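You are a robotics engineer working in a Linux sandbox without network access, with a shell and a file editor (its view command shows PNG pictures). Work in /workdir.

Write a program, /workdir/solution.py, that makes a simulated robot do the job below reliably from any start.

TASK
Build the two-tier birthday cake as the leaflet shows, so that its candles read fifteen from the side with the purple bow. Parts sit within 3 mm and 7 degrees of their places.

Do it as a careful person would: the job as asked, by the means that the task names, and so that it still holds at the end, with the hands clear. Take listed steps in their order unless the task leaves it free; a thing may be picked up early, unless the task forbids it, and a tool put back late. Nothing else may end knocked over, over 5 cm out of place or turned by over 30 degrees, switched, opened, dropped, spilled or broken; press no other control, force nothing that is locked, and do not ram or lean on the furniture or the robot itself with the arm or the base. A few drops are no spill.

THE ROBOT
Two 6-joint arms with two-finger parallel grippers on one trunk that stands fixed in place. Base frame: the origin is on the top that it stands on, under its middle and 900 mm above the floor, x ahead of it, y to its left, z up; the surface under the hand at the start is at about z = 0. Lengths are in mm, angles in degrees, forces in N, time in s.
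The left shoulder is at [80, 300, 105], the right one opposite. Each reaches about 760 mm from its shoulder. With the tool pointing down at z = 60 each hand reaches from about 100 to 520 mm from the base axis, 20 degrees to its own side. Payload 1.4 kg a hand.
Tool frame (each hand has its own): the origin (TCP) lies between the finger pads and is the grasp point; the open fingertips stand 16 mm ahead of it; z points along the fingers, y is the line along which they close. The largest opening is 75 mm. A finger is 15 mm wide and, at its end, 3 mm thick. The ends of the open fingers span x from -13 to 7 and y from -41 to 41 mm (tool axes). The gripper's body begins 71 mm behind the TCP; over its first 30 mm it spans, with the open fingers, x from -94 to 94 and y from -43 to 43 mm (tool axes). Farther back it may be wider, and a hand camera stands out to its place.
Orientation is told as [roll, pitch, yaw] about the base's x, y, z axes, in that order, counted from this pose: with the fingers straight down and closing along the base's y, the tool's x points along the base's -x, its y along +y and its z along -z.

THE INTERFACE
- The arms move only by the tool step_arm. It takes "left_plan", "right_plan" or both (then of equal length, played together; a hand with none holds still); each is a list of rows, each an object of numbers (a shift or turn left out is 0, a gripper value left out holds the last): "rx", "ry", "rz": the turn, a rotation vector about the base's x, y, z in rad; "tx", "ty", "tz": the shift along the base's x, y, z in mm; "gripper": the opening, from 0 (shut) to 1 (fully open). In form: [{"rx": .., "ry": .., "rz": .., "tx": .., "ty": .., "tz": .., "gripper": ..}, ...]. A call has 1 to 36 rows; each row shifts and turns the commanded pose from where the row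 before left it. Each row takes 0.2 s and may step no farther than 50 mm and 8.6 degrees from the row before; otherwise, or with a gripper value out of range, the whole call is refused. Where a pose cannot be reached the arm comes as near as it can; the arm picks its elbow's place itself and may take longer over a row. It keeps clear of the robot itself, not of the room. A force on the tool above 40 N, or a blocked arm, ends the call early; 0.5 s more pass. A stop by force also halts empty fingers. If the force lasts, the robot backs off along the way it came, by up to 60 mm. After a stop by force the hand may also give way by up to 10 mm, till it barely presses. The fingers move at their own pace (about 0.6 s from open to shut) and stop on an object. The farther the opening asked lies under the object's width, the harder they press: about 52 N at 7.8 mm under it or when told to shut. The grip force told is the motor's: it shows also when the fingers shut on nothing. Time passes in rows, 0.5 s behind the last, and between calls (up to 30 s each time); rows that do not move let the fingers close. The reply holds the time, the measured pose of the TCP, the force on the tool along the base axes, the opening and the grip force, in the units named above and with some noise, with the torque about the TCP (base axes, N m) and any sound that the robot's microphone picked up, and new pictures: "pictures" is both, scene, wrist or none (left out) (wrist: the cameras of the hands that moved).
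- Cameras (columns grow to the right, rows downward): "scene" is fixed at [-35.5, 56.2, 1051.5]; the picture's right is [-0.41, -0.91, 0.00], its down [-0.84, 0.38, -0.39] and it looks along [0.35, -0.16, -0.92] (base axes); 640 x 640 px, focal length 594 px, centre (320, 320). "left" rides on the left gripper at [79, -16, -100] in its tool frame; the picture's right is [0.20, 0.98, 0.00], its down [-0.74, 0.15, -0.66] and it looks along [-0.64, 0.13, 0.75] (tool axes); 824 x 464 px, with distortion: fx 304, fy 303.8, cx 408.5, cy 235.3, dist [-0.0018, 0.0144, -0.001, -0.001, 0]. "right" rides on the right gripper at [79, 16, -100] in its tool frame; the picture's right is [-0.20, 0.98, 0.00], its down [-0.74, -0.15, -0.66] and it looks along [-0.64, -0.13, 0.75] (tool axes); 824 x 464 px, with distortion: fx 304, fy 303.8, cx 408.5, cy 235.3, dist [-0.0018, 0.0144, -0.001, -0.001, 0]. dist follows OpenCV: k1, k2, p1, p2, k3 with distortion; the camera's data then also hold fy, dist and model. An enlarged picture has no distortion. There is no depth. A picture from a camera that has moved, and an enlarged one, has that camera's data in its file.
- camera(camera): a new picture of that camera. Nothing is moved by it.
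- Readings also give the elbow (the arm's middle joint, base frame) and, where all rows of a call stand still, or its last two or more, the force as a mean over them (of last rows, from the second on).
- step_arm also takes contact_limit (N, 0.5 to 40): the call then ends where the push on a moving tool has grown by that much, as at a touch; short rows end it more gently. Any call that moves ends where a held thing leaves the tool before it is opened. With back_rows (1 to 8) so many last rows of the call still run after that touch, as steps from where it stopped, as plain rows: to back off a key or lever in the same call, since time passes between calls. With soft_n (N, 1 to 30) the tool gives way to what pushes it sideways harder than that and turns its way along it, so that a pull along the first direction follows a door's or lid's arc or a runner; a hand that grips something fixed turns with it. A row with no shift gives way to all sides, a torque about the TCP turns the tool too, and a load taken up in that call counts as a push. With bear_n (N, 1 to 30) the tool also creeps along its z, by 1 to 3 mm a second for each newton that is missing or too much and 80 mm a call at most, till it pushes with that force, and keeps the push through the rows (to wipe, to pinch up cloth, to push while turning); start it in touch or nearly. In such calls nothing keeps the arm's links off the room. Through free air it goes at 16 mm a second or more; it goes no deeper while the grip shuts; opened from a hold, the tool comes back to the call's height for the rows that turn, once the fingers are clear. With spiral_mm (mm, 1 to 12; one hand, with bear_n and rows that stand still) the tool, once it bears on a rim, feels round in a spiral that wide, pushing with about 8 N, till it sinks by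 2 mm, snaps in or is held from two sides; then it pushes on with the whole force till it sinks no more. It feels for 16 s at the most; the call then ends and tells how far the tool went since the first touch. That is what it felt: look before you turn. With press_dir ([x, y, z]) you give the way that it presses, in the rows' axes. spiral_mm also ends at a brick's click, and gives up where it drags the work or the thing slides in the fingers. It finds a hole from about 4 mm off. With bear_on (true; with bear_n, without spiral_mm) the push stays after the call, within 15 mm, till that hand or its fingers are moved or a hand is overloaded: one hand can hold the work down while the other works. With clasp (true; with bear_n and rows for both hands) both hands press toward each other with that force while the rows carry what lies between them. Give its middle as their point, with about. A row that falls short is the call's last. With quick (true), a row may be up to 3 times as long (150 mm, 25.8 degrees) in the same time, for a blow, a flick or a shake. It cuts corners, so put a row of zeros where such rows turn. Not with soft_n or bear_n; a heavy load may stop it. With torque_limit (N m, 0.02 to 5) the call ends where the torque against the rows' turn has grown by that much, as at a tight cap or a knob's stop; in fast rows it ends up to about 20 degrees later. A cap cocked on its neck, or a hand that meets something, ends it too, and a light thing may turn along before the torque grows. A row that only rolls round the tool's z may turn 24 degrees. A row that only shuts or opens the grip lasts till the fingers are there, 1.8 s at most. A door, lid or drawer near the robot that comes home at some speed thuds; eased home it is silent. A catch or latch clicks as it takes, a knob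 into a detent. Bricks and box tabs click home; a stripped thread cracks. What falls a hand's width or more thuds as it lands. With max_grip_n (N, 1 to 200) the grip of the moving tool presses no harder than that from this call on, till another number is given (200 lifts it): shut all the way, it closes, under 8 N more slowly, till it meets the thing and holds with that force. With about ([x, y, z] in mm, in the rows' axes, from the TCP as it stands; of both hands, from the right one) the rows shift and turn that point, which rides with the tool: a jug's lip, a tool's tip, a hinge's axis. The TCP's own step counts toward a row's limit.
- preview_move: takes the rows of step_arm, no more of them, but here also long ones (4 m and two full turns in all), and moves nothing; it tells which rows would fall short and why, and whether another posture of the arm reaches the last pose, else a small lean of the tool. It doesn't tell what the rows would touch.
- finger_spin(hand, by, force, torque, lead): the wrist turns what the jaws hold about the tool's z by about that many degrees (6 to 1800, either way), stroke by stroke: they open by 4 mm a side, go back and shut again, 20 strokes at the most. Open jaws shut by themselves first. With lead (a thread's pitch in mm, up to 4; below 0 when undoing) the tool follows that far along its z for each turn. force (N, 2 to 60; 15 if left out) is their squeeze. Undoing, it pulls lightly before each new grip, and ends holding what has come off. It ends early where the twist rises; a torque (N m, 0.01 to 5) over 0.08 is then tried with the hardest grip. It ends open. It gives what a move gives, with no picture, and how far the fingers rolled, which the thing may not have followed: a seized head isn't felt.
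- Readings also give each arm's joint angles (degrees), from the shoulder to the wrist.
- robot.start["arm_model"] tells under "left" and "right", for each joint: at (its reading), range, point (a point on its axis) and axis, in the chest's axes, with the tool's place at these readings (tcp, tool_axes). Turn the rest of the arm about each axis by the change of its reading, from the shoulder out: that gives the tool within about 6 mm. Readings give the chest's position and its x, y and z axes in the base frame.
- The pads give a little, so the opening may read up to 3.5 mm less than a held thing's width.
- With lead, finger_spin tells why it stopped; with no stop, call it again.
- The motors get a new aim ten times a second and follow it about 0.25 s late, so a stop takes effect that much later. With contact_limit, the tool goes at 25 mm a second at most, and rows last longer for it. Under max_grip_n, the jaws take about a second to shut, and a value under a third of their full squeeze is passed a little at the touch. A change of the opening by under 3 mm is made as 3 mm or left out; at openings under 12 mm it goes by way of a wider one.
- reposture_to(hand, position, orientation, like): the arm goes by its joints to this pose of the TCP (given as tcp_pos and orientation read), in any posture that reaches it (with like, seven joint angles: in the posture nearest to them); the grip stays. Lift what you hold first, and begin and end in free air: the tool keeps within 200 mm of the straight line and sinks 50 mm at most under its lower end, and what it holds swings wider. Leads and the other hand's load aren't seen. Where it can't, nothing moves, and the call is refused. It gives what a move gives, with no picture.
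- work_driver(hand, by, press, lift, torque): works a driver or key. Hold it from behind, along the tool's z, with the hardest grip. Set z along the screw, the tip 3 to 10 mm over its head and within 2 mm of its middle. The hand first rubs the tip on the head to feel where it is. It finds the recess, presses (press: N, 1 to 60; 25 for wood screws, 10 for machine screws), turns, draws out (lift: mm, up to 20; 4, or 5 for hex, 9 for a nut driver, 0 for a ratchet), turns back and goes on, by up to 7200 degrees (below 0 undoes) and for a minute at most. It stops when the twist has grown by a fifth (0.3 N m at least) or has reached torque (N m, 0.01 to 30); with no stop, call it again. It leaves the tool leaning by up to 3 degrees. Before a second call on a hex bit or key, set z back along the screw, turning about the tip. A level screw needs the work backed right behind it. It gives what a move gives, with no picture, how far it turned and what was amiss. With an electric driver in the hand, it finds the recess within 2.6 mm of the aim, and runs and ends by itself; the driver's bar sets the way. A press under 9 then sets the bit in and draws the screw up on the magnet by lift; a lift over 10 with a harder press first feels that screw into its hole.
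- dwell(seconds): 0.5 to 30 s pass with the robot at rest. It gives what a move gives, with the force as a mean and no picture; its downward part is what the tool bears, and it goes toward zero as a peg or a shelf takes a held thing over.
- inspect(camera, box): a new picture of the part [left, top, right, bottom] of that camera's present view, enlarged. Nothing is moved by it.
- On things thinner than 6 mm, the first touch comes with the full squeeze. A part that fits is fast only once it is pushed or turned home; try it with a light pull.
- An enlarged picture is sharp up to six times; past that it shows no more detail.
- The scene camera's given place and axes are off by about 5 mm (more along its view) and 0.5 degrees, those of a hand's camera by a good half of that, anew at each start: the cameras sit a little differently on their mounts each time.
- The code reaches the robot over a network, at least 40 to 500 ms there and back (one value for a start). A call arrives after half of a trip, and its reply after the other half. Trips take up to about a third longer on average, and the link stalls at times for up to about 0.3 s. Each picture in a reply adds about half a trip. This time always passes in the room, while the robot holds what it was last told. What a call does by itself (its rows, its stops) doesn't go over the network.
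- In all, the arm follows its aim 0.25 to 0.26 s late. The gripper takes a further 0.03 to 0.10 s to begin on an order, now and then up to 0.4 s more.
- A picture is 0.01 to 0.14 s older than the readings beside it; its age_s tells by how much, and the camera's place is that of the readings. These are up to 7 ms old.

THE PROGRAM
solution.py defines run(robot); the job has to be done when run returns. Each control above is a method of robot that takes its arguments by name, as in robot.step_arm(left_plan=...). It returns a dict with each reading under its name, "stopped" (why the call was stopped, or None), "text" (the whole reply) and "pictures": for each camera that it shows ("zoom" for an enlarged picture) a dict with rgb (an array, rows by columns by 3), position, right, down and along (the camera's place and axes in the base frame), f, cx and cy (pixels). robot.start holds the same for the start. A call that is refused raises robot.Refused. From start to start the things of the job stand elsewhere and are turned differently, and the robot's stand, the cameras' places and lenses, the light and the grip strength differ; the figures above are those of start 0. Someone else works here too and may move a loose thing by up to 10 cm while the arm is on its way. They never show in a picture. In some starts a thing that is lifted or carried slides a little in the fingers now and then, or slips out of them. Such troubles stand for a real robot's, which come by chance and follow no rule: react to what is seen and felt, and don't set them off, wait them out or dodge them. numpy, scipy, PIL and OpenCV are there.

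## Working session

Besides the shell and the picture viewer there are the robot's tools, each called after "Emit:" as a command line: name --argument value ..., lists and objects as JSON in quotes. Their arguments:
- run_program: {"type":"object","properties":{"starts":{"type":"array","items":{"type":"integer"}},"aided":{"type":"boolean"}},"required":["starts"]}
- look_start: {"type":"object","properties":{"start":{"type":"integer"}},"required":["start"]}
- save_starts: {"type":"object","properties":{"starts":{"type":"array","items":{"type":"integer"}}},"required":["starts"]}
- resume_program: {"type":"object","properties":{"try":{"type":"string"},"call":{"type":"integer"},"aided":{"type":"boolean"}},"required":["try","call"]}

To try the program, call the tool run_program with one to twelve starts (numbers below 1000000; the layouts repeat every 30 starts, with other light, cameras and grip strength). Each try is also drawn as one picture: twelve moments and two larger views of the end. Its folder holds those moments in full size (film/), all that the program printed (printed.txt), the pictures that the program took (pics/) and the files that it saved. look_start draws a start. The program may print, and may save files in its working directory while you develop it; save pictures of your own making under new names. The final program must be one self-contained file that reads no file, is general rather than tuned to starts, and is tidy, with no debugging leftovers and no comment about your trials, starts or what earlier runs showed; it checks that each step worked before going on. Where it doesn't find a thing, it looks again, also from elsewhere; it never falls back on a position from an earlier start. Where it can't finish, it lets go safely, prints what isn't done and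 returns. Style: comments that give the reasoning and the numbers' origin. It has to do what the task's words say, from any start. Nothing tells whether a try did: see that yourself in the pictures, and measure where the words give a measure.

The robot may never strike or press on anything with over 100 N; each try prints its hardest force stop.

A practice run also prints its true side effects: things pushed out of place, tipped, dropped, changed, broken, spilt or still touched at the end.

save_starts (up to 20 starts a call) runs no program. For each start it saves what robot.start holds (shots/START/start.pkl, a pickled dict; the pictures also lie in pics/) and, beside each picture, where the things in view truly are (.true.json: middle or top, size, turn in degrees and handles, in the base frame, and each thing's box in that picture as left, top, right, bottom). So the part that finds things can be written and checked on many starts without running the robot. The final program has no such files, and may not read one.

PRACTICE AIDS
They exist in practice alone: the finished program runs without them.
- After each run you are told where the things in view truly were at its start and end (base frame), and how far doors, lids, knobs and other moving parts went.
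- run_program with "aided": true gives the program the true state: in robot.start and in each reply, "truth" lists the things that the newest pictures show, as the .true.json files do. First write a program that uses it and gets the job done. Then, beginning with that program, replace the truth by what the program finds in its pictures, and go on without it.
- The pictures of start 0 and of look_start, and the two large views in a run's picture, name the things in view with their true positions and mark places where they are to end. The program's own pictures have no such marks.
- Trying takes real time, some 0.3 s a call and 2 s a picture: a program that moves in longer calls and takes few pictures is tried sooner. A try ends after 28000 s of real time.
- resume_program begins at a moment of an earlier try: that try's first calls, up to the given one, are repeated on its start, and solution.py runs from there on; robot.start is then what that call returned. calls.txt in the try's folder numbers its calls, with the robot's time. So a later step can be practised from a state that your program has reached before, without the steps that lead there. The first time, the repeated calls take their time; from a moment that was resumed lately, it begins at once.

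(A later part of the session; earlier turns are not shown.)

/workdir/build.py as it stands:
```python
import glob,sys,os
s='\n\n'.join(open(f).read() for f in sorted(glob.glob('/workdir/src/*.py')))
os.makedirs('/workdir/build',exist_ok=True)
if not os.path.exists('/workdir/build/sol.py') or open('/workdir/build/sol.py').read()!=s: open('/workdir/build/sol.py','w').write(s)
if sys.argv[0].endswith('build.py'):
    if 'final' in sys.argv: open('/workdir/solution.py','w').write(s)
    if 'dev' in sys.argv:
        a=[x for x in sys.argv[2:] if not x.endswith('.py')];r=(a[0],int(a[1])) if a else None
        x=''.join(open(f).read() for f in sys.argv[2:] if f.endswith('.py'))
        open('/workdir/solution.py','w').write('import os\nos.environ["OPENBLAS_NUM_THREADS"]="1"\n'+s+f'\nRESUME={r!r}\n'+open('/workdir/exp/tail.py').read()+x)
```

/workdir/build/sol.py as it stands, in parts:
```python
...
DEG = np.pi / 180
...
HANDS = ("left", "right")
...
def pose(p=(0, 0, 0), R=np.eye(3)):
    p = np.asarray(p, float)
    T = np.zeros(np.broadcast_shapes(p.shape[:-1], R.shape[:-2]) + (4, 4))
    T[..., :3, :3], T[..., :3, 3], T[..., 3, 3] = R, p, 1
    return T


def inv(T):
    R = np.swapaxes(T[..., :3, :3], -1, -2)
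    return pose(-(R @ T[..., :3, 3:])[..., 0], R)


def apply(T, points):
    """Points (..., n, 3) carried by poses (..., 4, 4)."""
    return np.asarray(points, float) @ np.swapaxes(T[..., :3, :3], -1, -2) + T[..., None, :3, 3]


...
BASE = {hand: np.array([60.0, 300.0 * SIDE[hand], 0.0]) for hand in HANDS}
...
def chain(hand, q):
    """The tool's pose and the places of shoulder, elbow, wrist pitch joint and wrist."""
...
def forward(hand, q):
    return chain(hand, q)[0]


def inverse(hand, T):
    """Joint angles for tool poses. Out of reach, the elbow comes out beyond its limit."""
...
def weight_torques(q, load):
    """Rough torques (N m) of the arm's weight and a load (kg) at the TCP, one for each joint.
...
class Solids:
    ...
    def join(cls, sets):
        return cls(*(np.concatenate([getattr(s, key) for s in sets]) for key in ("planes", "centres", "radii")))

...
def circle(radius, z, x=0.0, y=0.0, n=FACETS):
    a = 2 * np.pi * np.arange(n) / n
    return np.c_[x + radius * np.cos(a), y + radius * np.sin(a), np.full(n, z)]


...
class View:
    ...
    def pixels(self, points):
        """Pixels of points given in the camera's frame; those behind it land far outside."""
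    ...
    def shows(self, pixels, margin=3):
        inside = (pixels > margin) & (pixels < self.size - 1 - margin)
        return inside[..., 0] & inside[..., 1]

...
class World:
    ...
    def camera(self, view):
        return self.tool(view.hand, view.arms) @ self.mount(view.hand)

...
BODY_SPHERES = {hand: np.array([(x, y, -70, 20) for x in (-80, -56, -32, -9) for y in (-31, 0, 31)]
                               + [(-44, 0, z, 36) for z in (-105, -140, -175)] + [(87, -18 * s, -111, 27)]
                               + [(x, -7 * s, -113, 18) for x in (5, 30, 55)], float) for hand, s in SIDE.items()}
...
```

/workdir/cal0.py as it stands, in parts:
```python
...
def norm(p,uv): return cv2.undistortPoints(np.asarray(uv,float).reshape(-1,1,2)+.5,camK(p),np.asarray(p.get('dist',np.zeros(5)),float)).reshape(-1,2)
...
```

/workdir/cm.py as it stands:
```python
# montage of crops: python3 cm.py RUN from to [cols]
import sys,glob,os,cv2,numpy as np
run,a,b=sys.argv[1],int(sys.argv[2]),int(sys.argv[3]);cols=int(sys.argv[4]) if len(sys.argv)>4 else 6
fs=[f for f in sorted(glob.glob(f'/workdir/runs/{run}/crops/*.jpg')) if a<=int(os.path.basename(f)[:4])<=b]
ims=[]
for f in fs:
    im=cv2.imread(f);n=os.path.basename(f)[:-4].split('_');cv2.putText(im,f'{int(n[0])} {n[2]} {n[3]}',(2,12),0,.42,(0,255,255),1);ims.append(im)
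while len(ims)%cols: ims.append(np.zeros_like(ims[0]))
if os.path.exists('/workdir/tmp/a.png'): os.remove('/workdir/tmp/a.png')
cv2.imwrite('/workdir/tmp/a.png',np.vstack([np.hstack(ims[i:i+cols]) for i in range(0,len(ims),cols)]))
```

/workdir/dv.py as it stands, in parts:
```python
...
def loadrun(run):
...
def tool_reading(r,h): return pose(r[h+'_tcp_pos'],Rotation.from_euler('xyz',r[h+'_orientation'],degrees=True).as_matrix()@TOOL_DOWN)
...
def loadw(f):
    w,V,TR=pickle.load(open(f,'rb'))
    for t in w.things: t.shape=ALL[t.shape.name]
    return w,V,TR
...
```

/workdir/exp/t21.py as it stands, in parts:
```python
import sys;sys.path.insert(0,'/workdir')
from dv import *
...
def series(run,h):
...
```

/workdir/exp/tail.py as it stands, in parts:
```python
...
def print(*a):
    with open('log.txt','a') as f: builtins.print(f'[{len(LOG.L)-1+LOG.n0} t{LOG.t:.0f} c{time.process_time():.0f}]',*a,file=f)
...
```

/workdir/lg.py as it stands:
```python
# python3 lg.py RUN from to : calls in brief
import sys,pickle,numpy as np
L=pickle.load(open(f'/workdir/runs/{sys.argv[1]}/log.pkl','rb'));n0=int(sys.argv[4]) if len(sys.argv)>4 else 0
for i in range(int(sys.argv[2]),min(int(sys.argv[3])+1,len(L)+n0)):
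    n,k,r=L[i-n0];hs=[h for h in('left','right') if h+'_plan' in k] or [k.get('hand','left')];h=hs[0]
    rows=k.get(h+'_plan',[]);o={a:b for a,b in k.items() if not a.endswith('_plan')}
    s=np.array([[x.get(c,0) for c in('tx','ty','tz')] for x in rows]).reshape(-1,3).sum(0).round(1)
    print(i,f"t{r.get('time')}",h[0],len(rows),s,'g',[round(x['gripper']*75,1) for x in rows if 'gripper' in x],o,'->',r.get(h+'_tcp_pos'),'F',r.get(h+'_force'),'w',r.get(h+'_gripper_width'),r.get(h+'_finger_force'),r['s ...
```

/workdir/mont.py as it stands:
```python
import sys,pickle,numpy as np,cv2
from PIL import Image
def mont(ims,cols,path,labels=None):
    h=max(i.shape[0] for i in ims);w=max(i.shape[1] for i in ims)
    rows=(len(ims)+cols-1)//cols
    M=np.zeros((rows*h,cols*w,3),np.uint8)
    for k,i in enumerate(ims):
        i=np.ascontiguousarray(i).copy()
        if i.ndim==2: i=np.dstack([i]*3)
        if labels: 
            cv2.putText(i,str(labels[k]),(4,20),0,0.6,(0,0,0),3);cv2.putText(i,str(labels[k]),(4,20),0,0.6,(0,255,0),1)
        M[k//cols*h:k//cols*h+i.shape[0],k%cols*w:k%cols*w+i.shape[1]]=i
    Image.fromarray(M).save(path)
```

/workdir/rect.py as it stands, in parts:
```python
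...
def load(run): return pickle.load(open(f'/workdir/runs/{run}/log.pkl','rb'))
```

```bash
cd /workdir && cat > exp/t22.py <<'E'
import sys;sys.path.insert(0,'/workdir');sys.path.insert(0,'/workdir/exp')
from t21 import *
run,h,a,b=sys.argv[1],sys.argv[2],int(sys.argv[3]),int(sys.argv[4])
T0,P,Rs,out=series(run,h);A=inverse(h,pose(T0[:3,3]+P,Rs@T0[:3,:3]));pq=inverse(h,T0);pa=pq;pn=0
f=lambda v:' '.join(f'{x:5.2f}' for x in np.clip(v,-9.99,99))
for i,n,q,g,F in out:
    if a<=i<=b: print(i,n-pn,'dA',f((A[n-1]-pa)/DEG),'|dq',f((q-pq)/DEG),'|A-q',f((A[n-1]-q)/DEG),'| dz %.1f'%(forward(h,q)[2,3]-forward(h,pq)[2,3]),F)
    pq,pa,pn=q,A[n-1],n
print(weight_torques(out[[o[0] for o in out].index(b)][2],0))
E
python3 exp/t22.py 011_start11 left 96 113; python3 exp/t22.py 011_start0 left 100 110;
```

```text
96 2 dA  0.01 -0.07 -0.53  0.58  2.46 -0.41 |dq  0.02 -0.06  0.41 -0.20  0.76 -0.08 |A-q -0.15  1.43 -0.46  0.06  0.70  0.20 | dz -1.8 [2.4 0.8 0.8]
97 6 dA  0.00  0.00  0.00  0.00  0.00  0.00 |dq -0.03  0.09 -0.14  0.06  0.29  0.02 |A-q -0.12  1.34 -0.32  0.00  0.41  0.19 | dz -0.2 [-3.4  0.2  0.8]
98 7 dA  0.03  3.37 -9.99 15.33  0.29 -0.09 |dq  0.02  2.52 -9.99 13.45  0.24  0.08 |A-q -0.11  2.18 -2.67  1.88  0.46  0.02 | dz 52.0 [-8.3 -0.9 -3.2]
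99 1 dA  0.00  0.00  0.00  0.00  0.00  0.00 |dq  0.01  0.00  0.12  0.17 -0.03 -0.10 |A-q -0.13  2.18 -2.79  1.71  0.50  0.12 | dz -0.8 [-8.4  0.7 -3.1]
101 24 dA -9.99 -7.10 -0.07 -2.16 22.47 43.41 |dq -9.99 -5.94 -1.72  0.55 22.60 43.63 |A-q  0.10  1.02 -1.15 -1.00  0.36 -0.10 | dz 54.7 [-1.7  5.7 -3.6]
104 1 dA  0.00  0.00  0.00  0.00  0.00  0.00 |dq -0.03  0.06 -0.20 -0.26  0.04  0.01 |A-q  0.13  0.96 -0.95 -0.74  0.32 -0.11 | dz 0.9 [-1.2  4.  -3. ]
105 3 dA  1.22  1.65  1.71  1.39 -2.11  0.68 |dq  0.74  1.86 -0.09  0.30 -0.83  0.31 |A-q  0.61  0.75  0.85  0.35 -0.96  0.26 | dz -15.1 [-1.4  2.3 -0.4]
106 2 dA -0.51 -0.07 -0.30 -0.06  2.26 -0.15 |dq -0.18 -0.01 -0.02 -0.00  1.00 -0.01 |A-q  0.28  0.69  0.56  0.29  0.30  0.12 | dz 0.4 [ 0.   1.4 -0.3]
108 1 dA  0.00  0.00  0.00  0.00  0.00  0.00 |dq -0.00 -0.05  0.11 -0.05  0.10  0.00 |A-q  0.28  0.73  0.46  0.35  0.20  0.12 | dz -0.1 [-0.3  1.5  0.4]
109 2 dA -0.18 -0.17  0.36 -0.12 -1.70 -0.11 |dq  0.00  0.03  0.14  0.08 -0.67 -0.09 |A-q  0.11  0.53  0.67  0.15 -0.83  0.09 | dz -1.2 [0.5 0.4 1.5]
110 2 dA -0.03  0.73 -0.71  0.02  0.44 -1.24 |dq -0.02 -0.06  0.30 -0.08  0.08 -0.42 |A-q  0.11  1.32 -0.35  0.24 -0.47 -0.73 | dz -1.0 [0.6 0.  0.4]
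111 5 dA  0.70 -3.85  7.45 -5.67 -1.11  1.69 |dq  0.27 -0.93  6.32 -4.19 -0.50  0.43 |A-q  0.53 -1.60  0.78 -1.24 -1.08  0.53 | dz -21.0 [ 2.6 -6.8  2.8]
112 4 dA -0.15 -2.32 10.06 -7.80  0.06 -0.77 |dq -0.02 -2.98  9.01 -6.92  0.02  0.08 |A-q  0.40 -0.94  1.84 -2.12 -1.05 -0.32 | dz -16.5 [ 3.1 -5.8  4.2]
113 2 dA  0.00  0.00  0.00  0.00  0.00  0.00 |dq -0.11 -0.22  0.34 -0.22  0.07 -0.09 |A-q  0.51 -0.72  1.50 -1.90 -1.11 -0.23 | dz 0.2 [-0.5  0.4 -0.6]
[ 0.    9.43  5.02  0.54 -0.05  0.  ]
101 1 dA  0.00  0.00  0.00  0.00  0.00  0.00 |dq -0.06 -0.05  0.08 -0.25 -0.04 -0.14 |A-q -0.18  0.51 -0.05 -1.45 -0.90 -0.36 | dz 0.3 [-2.1  4.3 -3.8]
102 3 dA -0.35 -1.51  5.24 -2.53  1.95  1.39 |dq -0.13 -0.05  4.41 -2.79  0.21  0.07 |A-q -0.40 -0.95  0.78 -1.19  0.84  0.97 | dz -20.0 [ 1.8 -2.4  1.5]
103 2 dA  0.28  0.71 -2.04  0.87 -0.61 -0.11 |dq -0.01  0.14 -1.34  0.07  0.06 -0.00 |A-q -0.11 -0.38  0.09 -0.39  0.16  0.86 | dz 6.1 [-2.   4.1 -3.8]
104 2 dA  0.08  0.20  1.85  0.23 -0.14  0.19 |dq  0.03  0.05  0.20  0.11  0.01 -0.05 |A-q -0.06 -0.23  1.74 -0.27  0.02  1.09 | dz -1.6 [ 2.5 -1.5  1.8]
105 2 dA  0.04  0.06  0.12  0.11 -0.05  0.38 |dq -0.01 -0.09  0.17  0.26  0.04  0.68 |A-q -0.01 -0.09  1.69 -0.42 -0.07  0.79 | dz -0.6 [-0.9  2.1 -0.5]
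107 1 dA  0.00  0.00  0.00  0.00  0.00  0.00 |dq -0.02  0.08 -0.14  0.14  0.06 -0.01 |A-q  0.01 -0.17  1.83 -0.56 -0.13  0.80 | dz -0.1 [-0.5  1.7 -1.6]
108 2 dA -0.01  1.12 -0.87  0.29  1.13 -0.43 |dq  0.01  0.53  0.27 -0.20  0.21 -0.00 |A-q -0.02  0.42  0.68 -0.07  0.80  0.38 | dz -5.4 [-2.4  4.4 -2.6]
109 5 dA  0.55 -3.54  6.48 -5.29 -1.94 -1.25 |dq  0.17 -0.62  4.74 -3.41 -0.17 -0.35 |A-q  0.36 -2.50  2.43 -1.95 -0.97 -0.52 | dz -16.7 [ 2.6 -6.   2.7]
110 4 dA -0.73 -1.46  8.42 -7.03 -0.01  0.69 |dq -0.37 -2.88  8.89 -7.32 -0.22  0.08 |A-q -0.01 -1.07  1.95 -1.65 -0.76  0.08 | dz -17.9 [ 2.2 -4.5  4.4]
[0.   8.63 5.09 0.56 0.12 0.  ]
```

```bash
cd /workdir && python3 cm.py 011_start6 321 365 6; cp tmp/a.png tmp/b.png; python3 cm.py 011_start6 204 235 6;  python3 - <<'E'
import cv2,numpy as np
a=cv2.imread('/workdir/tmp/a.png');b=cv2.imread('/workdir/tmp/b.png');cv2.imwrite('/workdir/tmp/a.png',np.vstack([a,b]))
E
```

```text
(no output)
```

View /workdir/tmp/a.png

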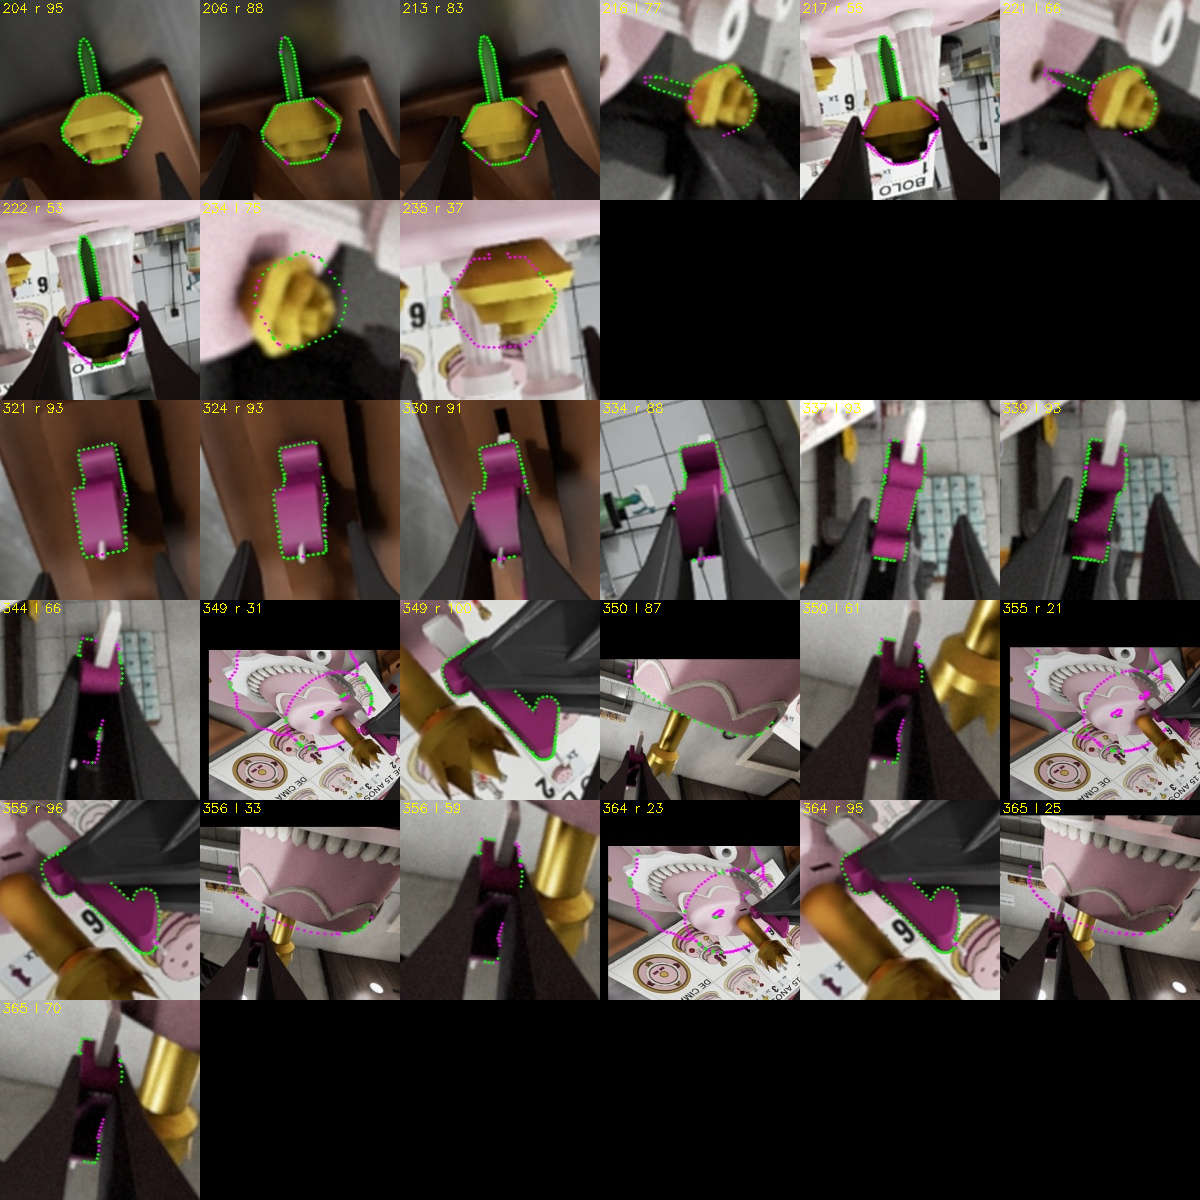

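```bash
cd /workdir && python3 exp/t22.py 011_start6 right 223 233; python3 lg.py 011_start6 227 233; python3 lg.py 011_start6 207 211;  python3 - <<'E'
import cv2,glob,numpy as np
fs=sorted(glob.glob('/workdir/runs/011_start6/pics/*.png'));print([f[-14:] for f in fs if '22' in f[-14:] or '23' in f[-14:]])
E
```

```text
223 2 dA -0.50  0.34 -0.03  0.05  0.31 -0.84 |dq -0.16  0.27  0.09 -0.07 -0.11 -0.89 |A-q  0.20  0.75 -0.09  0.04  0.12 -1.07 | dz -0.8 [ 0.7 -1.2  0.1]
224 2 dA -0.16 -1.51  0.03  0.02  1.05  0.51 |dq  0.28 -0.99  0.04 -0.18  0.21  0.14 |A-q -0.25  0.23 -0.10  0.24  0.96 -0.71 | dz 1.8 [-1.3  1.3  0.8]
225 2 dA  0.12  1.35  0.02 -0.07 -0.60  1.68 |dq -0.72  0.46  0.06 -0.40  0.52  1.89 |A-q  0.59  1.12 -0.14  0.57 -0.16 -0.92 | dz -1.7 [-0.9 -1.7 -0.2]
226 2 dA -0.43 -1.40  0.03 -0.20  0.09 -1.39 |dq  0.06 -0.40 -0.09  0.39 -0.27 -1.39 |A-q  0.10  0.12 -0.03 -0.02  0.21 -0.92 | dz 1.3 [-1.2  0.3  0.4]
227 2 dA  0.03  0.31 -0.04  0.20  0.85 -0.42 |dq  0.17  0.01  0.00 -0.05  0.17 -0.80 |A-q -0.04  0.42 -0.07  0.23  0.88 -0.54 | dz -0.2 [ 1.1 -0.3 -1.2]
228 5 dA  0.85 -1.21  3.52 -2.80 -2.03  1.74 |dq  0.11 -0.65  2.72 -2.08 -0.18  1.26 |A-q  0.70 -0.14  0.73 -0.49 -0.97 -0.06 | dz -11.2 [-0.8  0.6  2.7]
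229 5 dA  0.14 -0.57  4.36 -3.61 -0.13 -1.73 |dq  0.79 -0.94  2.00 -1.37 -0.28 -0.84 |A-q  0.04  0.23  3.09 -2.73 -0.81 -0.95 | dz -7.2 [-3.5 -3.8 15.7]
230 3 dA -0.96  1.23 -0.01  0.00 -0.02  0.01 |dq -0.63 -0.19  0.11 -0.22  0.28  0.41 |A-q -0.29  1.65  2.97 -2.51 -1.11 -1.36 | dz -0.4 [-4.  -6.4 15.6]
231 3 dA  0.01  0.07 -0.00  0.00 -0.00  0.00 |dq -0.05 -0.15  0.08 -0.12  0.09  0.23 |A-q -0.23  1.87  2.89 -2.39 -1.20 -1.59 | dz -0.1 [-5.1 -7.8 17.2]
232 2 dA  0.00  0.00  0.00  0.00  0.00  0.00 |dq -0.22 -0.02  0.09 -0.66  0.60  0.93 |A-q -0.01  1.88  2.80 -1.72 -1.80 -2.52 | dz -0.5 [-3.2 -6.  14.7]
233 5 dA 21.26 13.55 -9.99 36.65 -3.62 -9.99 |dq 20.64 14.46 -8.15 32.59 -4.25 -9.99 |A-q  0.61  0.98 -1.55  2.34 -1.17 -2.72 | dz 1.3 [ 1.8 -1.6 -2.6]
[ 0.   -0.68  4.55 -0.03  0.44  0.  ]
227 t555.5 r 2 [-2.1  0.8 -2.2] g [] {} -> [165.6, -142.9, 126.2] F [1.1, -0.3, -1.2] w 30.9 25.5  right joints allow a turn about the tool's z of: [60.0, -20.0]
228 t557.4 r 5 [  2.7  -2.  -10.5] g [] {} -> [166.1, -144.1, 115.0] F [-0.8, 0.6, 2.7] w 30.9 25.4  right joints allow a turn about the tool's z of: [60.0, -20.0]
229 t559.2 r 5 [ -0.6   0.7 -18.7] g [] {} -> [164.4, -143.3, 107.8] F [-3.5, -3.8, 15.7] w 30.9 26.0  right joints allow a turn about the tool's z of: [60.0, 0.0]
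230 t560.6 r 3 [ 2.7 -2.  -2.6] g [] {} -> [165.6, -144.1, 107.4] F [-4.0, -6.4, 15.6] w 30.9 25.6  right joints allow a turn about the tool's z of: [60.0, 0.0]
231 t562.0 r 3 [-0.  -0.  -0.1] g [] {} -> [165.6, -144.1, 107.3] F [-5.1, -7.8, 17.2] w 30.9 25.5  right joints allow a turn about the tool's z of: [60.0, 0.0]
232 t563.5 r 2 [0. 0. 0.] g [39.9] {} -> [165.0, -142.8, 106.8] F [-3.2, -6.0, 14.7] w 39.9 0.0  right joints allow a turn about the tool's z of: [60.0, 0.0]
233 t565.3 r 5 [-36.8 -14.7  24.5] g [] {} -> [130.7, -161.7, 108.1] F [1.8, -1.6, -2.6] w 39.9 0.0  right joints allow a turn about the tool's z of: [10.0, -20.0]
207 t518.7 r 3 [  7.4   0.8 -25.2] g [44.0] {} -> [297.1, 40.2, 44.1] F [-1.1, 0.3, 2.1] w 43.8 0.0  right joints allow a turn about the tool's z of: [140.0, -100.0]
208 t519.9 r 2 [-5.1  4.4  2.3] g [] {} -> [295.3, 42.0, 43.8] F [-1.1, -0.9, 0.6] w 43.8 0.0  right joints allow a turn about the tool's z of: [140.0, -100.0]
209 t521.1 r 2 [ 2.6 -2.2 -1. ] g [] {} -> [295.6, 41.6, 43.4] F [-1.9, -0.3, 1.0] w 43.8 0.0  right joints allow a turn about the tool's z of: [140.0, -100.0]
210 t522.3 r 2 [-1.7  0.8 -1.7] g [] {} -> [294.9, 41.5, 41.0] F [-1.2, -2.3, 1.0] w 43.8 0.1  right joints allow a turn about the tool's z of: [140.0, -100.0]
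211 t525.0 r 6 [0. 0. 0.] g [0.0] {'max_grip_n': 25} -> [294.8, 41.4, 40.5] F [-2.1, -2.1, 0.9] w 30.9 25.4  right joints allow a turn about the tool's z of: [140.0, -100.0]
['/023_right.png', 's/220_left.png', '/226_right.png', 's/227_left.png', '/237_right.png', 's/238_left.png', 's/322_left.png', '/323_right.png', 's/422_left.png']
```

```bash
cd /workdir && python3 - <<'E'
import pickle
L=pickle.load(open('/workdir/runs/011_start6/log.pkl','rb'))
for i in (228,229,231,233): print(L[i][2]['right_joint angles'],L[i][2]['right_orientation'],L[i][2]['right_elbow'],L[i][2]['right_torque'])
print(L[0][2]['arm_model']['right'])
L=pickle.load(open('/workdir/runs/011_start32/log.pkl','rb'))
print(L[165][2]['left_joint angles'])
E
ls runs/011_start6/film; ls runs/011_start6/pics | tail -150 | grep png | tr '\n' ' '
```

```text
[96.1, -55.2, 0.0, 151.9, 48.3, 148.1, 55.3] [10.3, -63.9, 14.5] [81.1, -495.9, 256.1] [-0.01, 0.06, -0.03]
[96.7, -56.5, 0.0, 154.0, 46.6, 148.1, 55.6] [12.6, -64.0, 12.7] [83.1, -499.0, 251.0] [-1.06, 2.11, 0.24]
[96.1, -56.7, 0.0, 154.1, 46.4, 147.8, 55.2] [12.5, -63.9, 12.6] [81.0, -500.1, 250.0] [-1.13, 2.26, 0.15]
[116.5, -42.1, 0.0, 146.0, 78.3, 151.4, 96.1] [6.5, -61.2, 17.9] [129.9, -441.1, 300.8] [0.0, 0.09, 0.02]
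{'at': [0.52, 25.44, 0.0, 73.55, 81.61, 89.33, 0.8], 'range': [[-148.0, 173.0], [-88.0, 118.0], [0.0, 0.0], [2.0, 175.0], [-88.0, 88.0], [2.0, 178.0], [-118.0, 118.0]], 'point': [[60.0, -300.0, -40.9], [80.0, -299.8, 0.0], [80.0, -299.8, 0.0], [193.4, -298.8, 238.4], [444.8, -296.5, 259.4], [483.5, -296.1, 185.0], [443.6, -296.1, 150.1]], 'axis': [[0.0, 0.0, 1.0], [-0.0092, 1.0, 0.0], [0.0, 0.0, 0.0], [-0.0092, 1.0, 0.0], [-0.0092, 1.0, 0.0], [-0.9999, -0.0092, 0.0104], [-0.0105, 0.0117, -0.9999]], 'slides': [False, False, False, False, False, False, False], 'tcp': [398.3, -294.3, 19.6], 'tool_axes': [[-0.9999, 0.0048, 0.0106], [0.0049, 0.9999, 0.0116], [-0.0105, 0.0117, -0.9999]]}
[-1.0, -12.0, 0.0, 132.1, 68.0, 66.8, -11.4]
00_0s.png
01_27s.png
02_68s.png
03_92s.png
04_122s.png
05_176s.png
06_287s.png
07_362s.png
08_452s.png
09_576s.png
10_792s.png
11_878s.png
165_right.png 172_left.png 173_right.png 176_left.png 178_left.png 182_left.png 187_right.png 188_left.png 191_right.png 192_left.png 203_right.png 204_left.png 206_left.png 209_left.png 215_left.png 219_right.png 220_left.png 226_right.png 227_left.png 237_right.png 238_left.png 242_right.png 244_right.png 251_right.png 255_left.png 256_right.png 260_left.png 261_right.png 273_left.png 274_right.png 277_right.png 279_right.png 283_right.png 286_left.png 287_right.png 293_left.png 294_right.png 303_left.png 304_right.png 307_right.png 312_right.png 318_right.png 322_left.png 323_right.png 326_left.png 327_right.png 334_left.png 335_right.png 340_left.png 341_right.png 351_left.png 352_right.png 362_left.png 363_right.png 365_right.png 368_right.png 374_right.png 379_right.png 382_left.png 384_left.png 389_left.png 395_right.png 396_left.png 401_right.png 402_left.png 410_right.png 411_left.png 421_right.png 422_left.png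 428_right.png 429_left.png 435_right.png 436_left.png 444_right.png 445_left.png 
```

```bash
cd /workdir && python3 - <<'E'
from dv import *
L=loadrun('011_start6')
r=L[229][2];q=inverse('right',tool_reading(r,'right'));T,P=chain('right',q);print(q/DEG);print(P);print(T)
print(apply(T,BODY_SPHERES['right'][:,:3]).round(0).tolist())
ims=[L[i][2]['pictures']['left']['rgb'] for i in (221,234)]
cv2.imwrite('tmp/a.png',np.vstack(ims)[...,::-1])
E
```

```text
[ 96.6  -56.42 153.96  46.52 -58.1  -55.58]
[[  57.7  -280.13  105.  ]
 [  82.97 -498.63  251.  ]
 [  54.17 -249.54  278.36]
 [  49.18 -206.39  218.45]]
[[  -0.43   -0.41    0.81  164.4 ]
 [  -0.1     0.91    0.41 -143.3 ]
 [  -0.9     0.1    -0.43  107.8 ]
 [   0.      0.      0.      1.  ]]
[[155.0, -192.0, 207.0], [142.0, -164.0, 210.0], [129.0, -136.0, 213.0], [144.0, -194.0, 185.0], [132.0, -166.0, 188.0], [119.0, -138.0, 191.0], [134.0, -197.0, 164.0], [122.0, -169.0, 167.0], [109.0, -140.0, 169.0], [124.0, -199.0, 143.0], [112.0, -171.0, 146.0], [99.0, -143.0, 149.0], [98.0, -182.0, 192.0], [70.0, -196.0, 207.0], [42.0, -210.0, 222.0], [30.0, -180.0, 79.0], [68.0, -183.0, 152.0], [57.0, -186.0, 130.0], [47.0, -188.0, 107.0]]
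```

View /workdir/tmp/a.png

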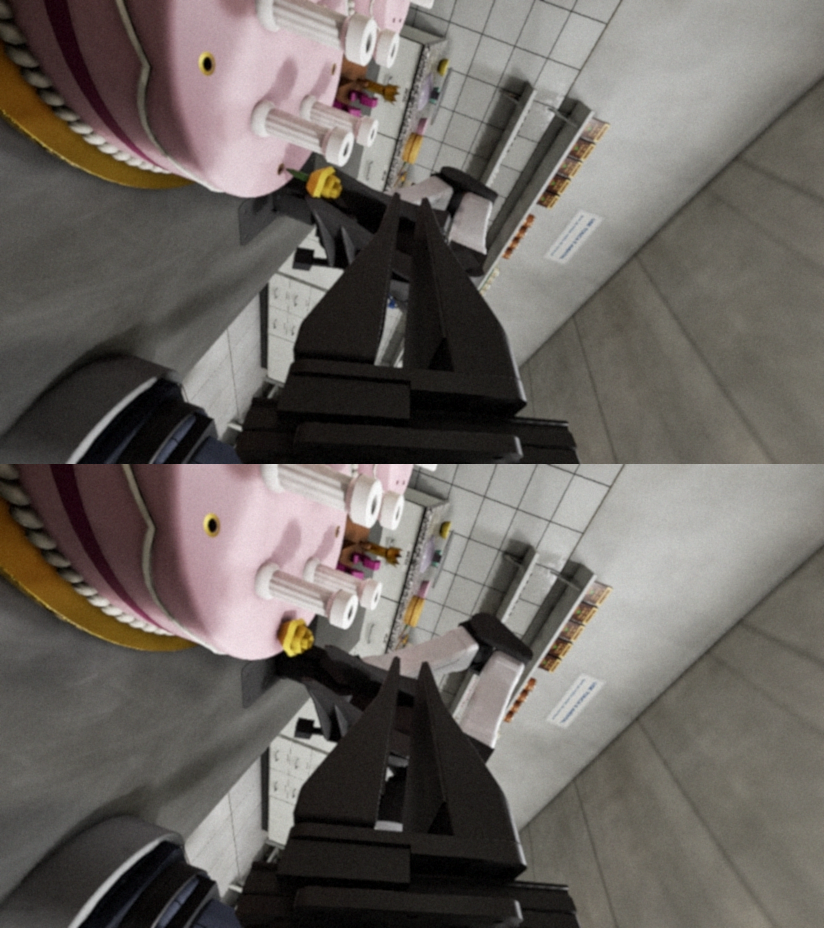

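```bash
cd /workdir && cat > exp/t23.py <<'E'
import sys;sys.path.insert(0,'/workdir')
from dv import *
out=[]
for s in (32,6,20):
    w,V,TR=loadw(f'tmp/w{s}.pkl')
    for v in V:
        C=w.camera(v)
        for h in HANDS:
            P=BASE[h]+np.array([(0,0,50),(0,110,0),(0,-110,0),(60,0,0)]);u=v.pixels(apply(inv(C),P))
            if v.shows(u[:1],20).all(): out.append((np.linalg.norm(C[:3,3]-BASE[h]),s,h,v,C,u))
out.sort(key=lambda o:o[0]);print([(int(o[0]),o[1],o[2],o[3].hand,o[4][:3,3].round(0).tolist()) for o in out][:14])
ims=[]
for d,s,h,v,C,u in out[:12:2]:
    im=(255*(v.rgb/255)**.6).astype(np.uint8)
    c=u[0];M=np.array([[2,0,200-2*c[0]],[0,2,200-2*c[1]]]);im=cv2.warpAffine(im,M,(400,400),flags=cv2.INTER_CUBIC)
    for z,col in ((0,(0,255,0)),(58,(255,0,0))):
        P=BASE[h]+np.array([(36,100,z),(36,-100,z),(-36,-100,z),(-36,100,z)]);p=v.pixels(apply(inv(C),P));p=(p@M[:,:2].T+M[:,2]).astype(np.int32);cv2.polylines(im,[p],True,col,1)
    ims.append(im)
cv2.imwrite('tmp/a.png',np.vstack([np.hstack(ims[:3]),np.hstack(ims[3:6])])[...,::-1])
E
rm tmp/a.png; python3 exp/t23.py
```

```text
[(542, 6, 'right', 'right', [379.0, -471.0, 404.0])]Traceback (most recent call last):
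  File "/workdir/exp/t23.py", line 19, in <module>
    cv2.imwrite('tmp/a.png',np.vstack([np.hstack(ims[:3]),np.hstack(ims[3:6])])[...,::-1])
                                                          ~~~~~~~~~^^^^^^^^^^
    return _nx.concatenate(arrs, 1, dtype=dtype, casting=casting)
           ~~~~~~~~~~~~~~~^^^^^^^^^^^^^^^^^^^^^^^^^^^^^^^^^^^^^^^
ValueError: need at least one array to concatenate
```

View /workdir/tmp/a.png

```text
The path /workdir/tmp/a.png does not exist. Please provide a valid path.
```

```bash
cd /workdir && cat > exp/t24.py <<'E'
import sys;sys.path.insert(0,'/workdir');sys.path.insert(0,'/workdir/exp')
from t21 import *
import glob
# per joint: lag at the end of calls in which the joint clearly moved one way in its last rows
D=[]
for d in sorted(glob.glob('runs/01[12]_*')):
    for h in HANDS:
        T0,P,Rs,out=series(d[5:],h)
        if len(out)<5: continue
        A=inverse(h,pose(T0[:3,3]+P,Rs@T0[:3,:3]));pq=inverse(h,T0);pn=0;pa=pq
        for k,(i,n,q,g,F) in enumerate(out):
            seg=np.vstack([pa,A[pn:n]]);W=weight_torques(q,0)
            for j in range(6):
                dd=np.diff(seg[:,j]);mv=np.flatnonzero(np.abs(dd)>1e-4)
                if len(mv) and g<1 and abs(q[j]-pq[j])>.3*DEG:
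                    s=np.sign(dd[mv[-1]]);back=np.flatnonzero(dd*s<-1e-3);st=back[-1]+1 if len(back) else 0;trav=abs(seg[-1,j]-seg[st,j])/DEG
                    if (st==0 and (q[j]-pq[j])*s>0) or trav>5: D.append((j,s,W[j],(A[n-1,j]-q[j])/DEG,abs(dd[mv[-1]])/DEG,trav,int(d.split('start')[1]),h=='left',np.abs(W).tolist()[1]))
            pq,pa,pn=q,A[n-1],n
D=np.array(D,float)
im=np.full((700,1200,3),255,np.uint8)
for j in range(6):
    d=D[D[:,0]==j];x0,y0=(j%3)*400,(j//3)*350+175;x=d[:,2] if j in(1,2,3,4) else np.log(d[:,5]);lo,hi=x.min(),x.max()
    for k in (-2,-1,0,1,2): cv2.line(im,(x0,y0-70*k),(x0+395,y0-70*k),(200,200,200),1)
    for r,xx in zip(d,x): cv2.circle(im,(int(x0+10+375*(xx-lo)/(hi-lo)),int(y0-70*np.clip(r[3],-2.4,2.4))),2,(0,0,255) if r[5]>8 else (255,0,0) if r[1]>0 else (0,150,0),-1)
    cv2.putText(im,f'j{j} {lo:.1f}..{hi:.1f}',(x0+5,y0-155),0,.5,(0,0,0),1)
    for sel,name in ((d[:,5]>8,'long'),(d[:,5]<=8,'short')):
        e=d[sel];X=np.c_[e[:,1],e[:,1]*np.abs(e[:,2]),np.ones(len(e)),e[:,2]];wt=np.ones(len(e))
        for _ in range(10): c=np.linalg.lstsq(X*wt[:,None],e[:,3]*wt,rcond=None)[0];r=e[:,3]-X@c;wt=1/np.sqrt(1+(r/.25)**2)
        print(j,name,len(e),c.round(3),'mad',(1.48*np.median(np.abs(r))).round(2),'by start',[round(float(np.median((r*e[:,1])[e[:,6]==s])),2) for s in np.unique(e[:,6])])
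cv2.imwrite('tmp/a.png',im)
E
python3 exp/t24.py
```

```text
0 long 395 [0.35 0.   0.01 0.  ] mad 0.23 by start [-0.05, 0.13, 0.03, 0.06, 0.07, -0.04, -0.01, -0.08, -0.0, 0.01]
0 short 176 [0.34 0.   0.04 0.  ] mad 0.16 by start [-0.06, -0.12, 0.01, 0.05, -0.01, -0.08, -0.05, 0.02, 0.01, 0.05]
1 long 421 [ 0.24  0.13  0.01 -0.03] mad 0.24 by start [-0.08, 0.01, -0.01, -0.07, 0.12, -0.02, 0.07, 0.0, -0.05, 0.08]
1 short 131 [ 0.25  0.13  0.07 -0.04] mad 0.29 by start [0.02, -0.29, -0.23, -0.0, -0.01, -0.27, 0.13, 0.05, 0.09, 0.08]
2 long 329 [ 0.41  0.12  0.33 -0.11] mad 0.3 by start [-0.08, 0.08, -0.03, -0.01, -0.01, 0.13, 0.01, -0.07, -0.1, 0.03]
2 short 241 [-0.11  0.19  1.   -0.25] mad 0.43 by start [-0.22, 0.25, 0.09, 0.16, 0.08, -0.38, 0.0, -0.13, 0.01, 0.07]
3 long 153 [ 0.64  0.47 -0.01  0.05] mad 0.35 by start [0.0, -0.01, -0.16, -0.07, 0.03, 0.19, -0.0, -0.12, -0.15, 0.07]
3 short 313 [ 0.55  0.32 -0.12  0.03] mad 0.38 by start [0.22, -0.01, 0.11, -0.13, -0.02, 0.1, -0.08, 0.08, -0.12, -0.03]
4 long 319 [ 0.69  0.92 -0.01 -0.27] mad 0.21 by start [0.07, 0.04, 0.06, -0.0, 0.02, -0.0, -0.05, 0.0, -0.06, -0.1]
4 short 172 [ 0.49  1.32 -0.02 -0.2 ] mad 0.22 by start [0.07, -0.19, 0.05, 0.01, -0.06, 0.01, -0.12, -0.25, -0.14, -0.03]
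5 long 320 [ 0.76  0.   -0.    0.  ] mad 0.31 by start [0.17, 0.17, -0.3, 0.03, -0.06, -0.19, -0.05, 0.03, -0.22, 0.08]
5 short 187 [ 0.6   0.   -0.01  0.  ] mad 0.23 by start [-0.01, 0.17, -0.08, -0.0, 0.06, -0.02, -0.05, -0.06, -0.1, 0.07]
```

View /workdir/tmp/a.png

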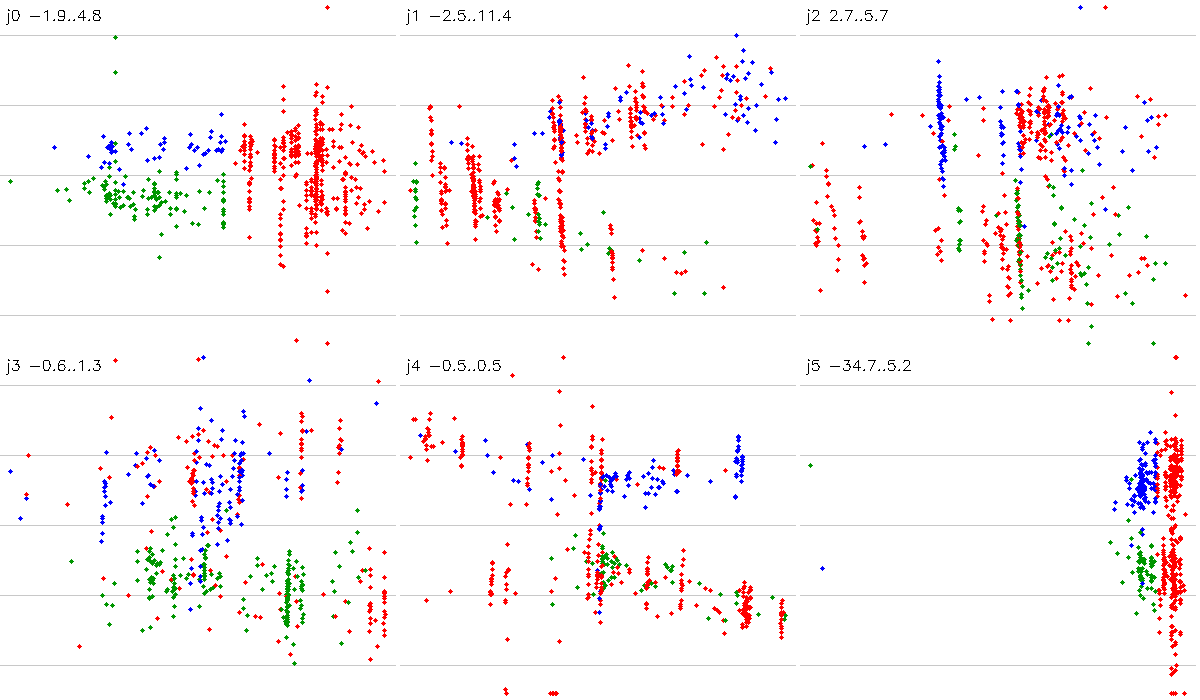

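```bash
cd /workdir && cat > exp/t25.py <<'E'
import sys;sys.path.insert(0,'/workdir');sys.path.insert(0,'/workdir/exp')
from t21 import *
F0=np.array([.35,.25,.35,.6,.62,.68]);K=np.array([0,.13,.11,.4,1,0]);S=np.array([0,.03,.035,0,.25,0])
rows=[]
for s in (5,6,9,10,11):
    run=f'012_start{s}';h='right';T0,P,Rs,out=series(run,h);A=inverse(h,pose(T0[:3,3]+P,Rs@T0[:3,:3]));pq=None
    for i,n,q,g,F in out:
        if g>2 and F[2]<-1 and pq is not None:
            W0=weight_torques(q,0);W=weight_torques(q,.48);d=(q-pq)/DEG
            for j in range(1,5):
                if abs(d[j])>.5: rows.append((j,(W-W0)[j],(q-A[n-1])[j]/DEG+np.sign(d[j])*(F0+K*np.abs(W))[j]-(S*W0)[j],np.sign(d[j])))
        pq=q
r=np.array(rows)
for j in range(1,5):
    e=r[r[:,0]==j];print(j,len(e),np.linalg.lstsq(e[:,[1,3]],e[:,2],rcond=None)[0],e[:,1].mean().round(2),e[:,1].std().round(2),np.c_[e[:6,1:]].round(2).tolist())
E
python3 exp/t25.py; cat tr.py | head -20
```

```text
1 16 [0.64 0.13] 1.25 0.08 [[1.33, 0.98, 1.0], [1.18, 0.58, -1.0], [1.35, 1.43, 1.0], [1.33, 0.6, 1.0], [1.23, 0.89, -1.0], [1.35, 0.76, 1.0]]
2 24 [ 0.67 -0.03] 1.17 0.05 [[1.09, 0.98, -1.0], [1.09, 0.9, -1.0], [1.11, 0.75, 1.0], [1.1, 0.95, 1.0], [1.12, 0.46, -1.0], [1.23, 1.23, -1.0]]
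3 25 [-0.08 -0.08] -0.01 0.05 [[-0.09, -0.14, 1.0], [-0.07, -0.1, 1.0], [-0.07, 0.1, -1.0], [-0.08, -0.38, 1.0], [-0.06, -0.03, -1.0], [0.05, -0.18, 1.0]]
4 10 [1.38 0.08] -0.06 0.01 [[-0.05, -0.04, -1.0], [-0.04, -0.08, 1.0], [-0.08, -0.33, -1.0], [-0.08, 0.11, 1.0], [-0.07, -0.14, -1.0], [-0.07, -0.2, 1.0]]
import json,glob,pickle
def truth(s):
    out={}
    for f in sorted(glob.glob(f'/workdir/shots/{s}/pics/*.true.json')):
        for t in json.load(open(f))['things']:
            out[(t['name'],tuple(t['centre']))]=t
    return list(out.values())
S=[0,1,32]+list(range(3,30))
```

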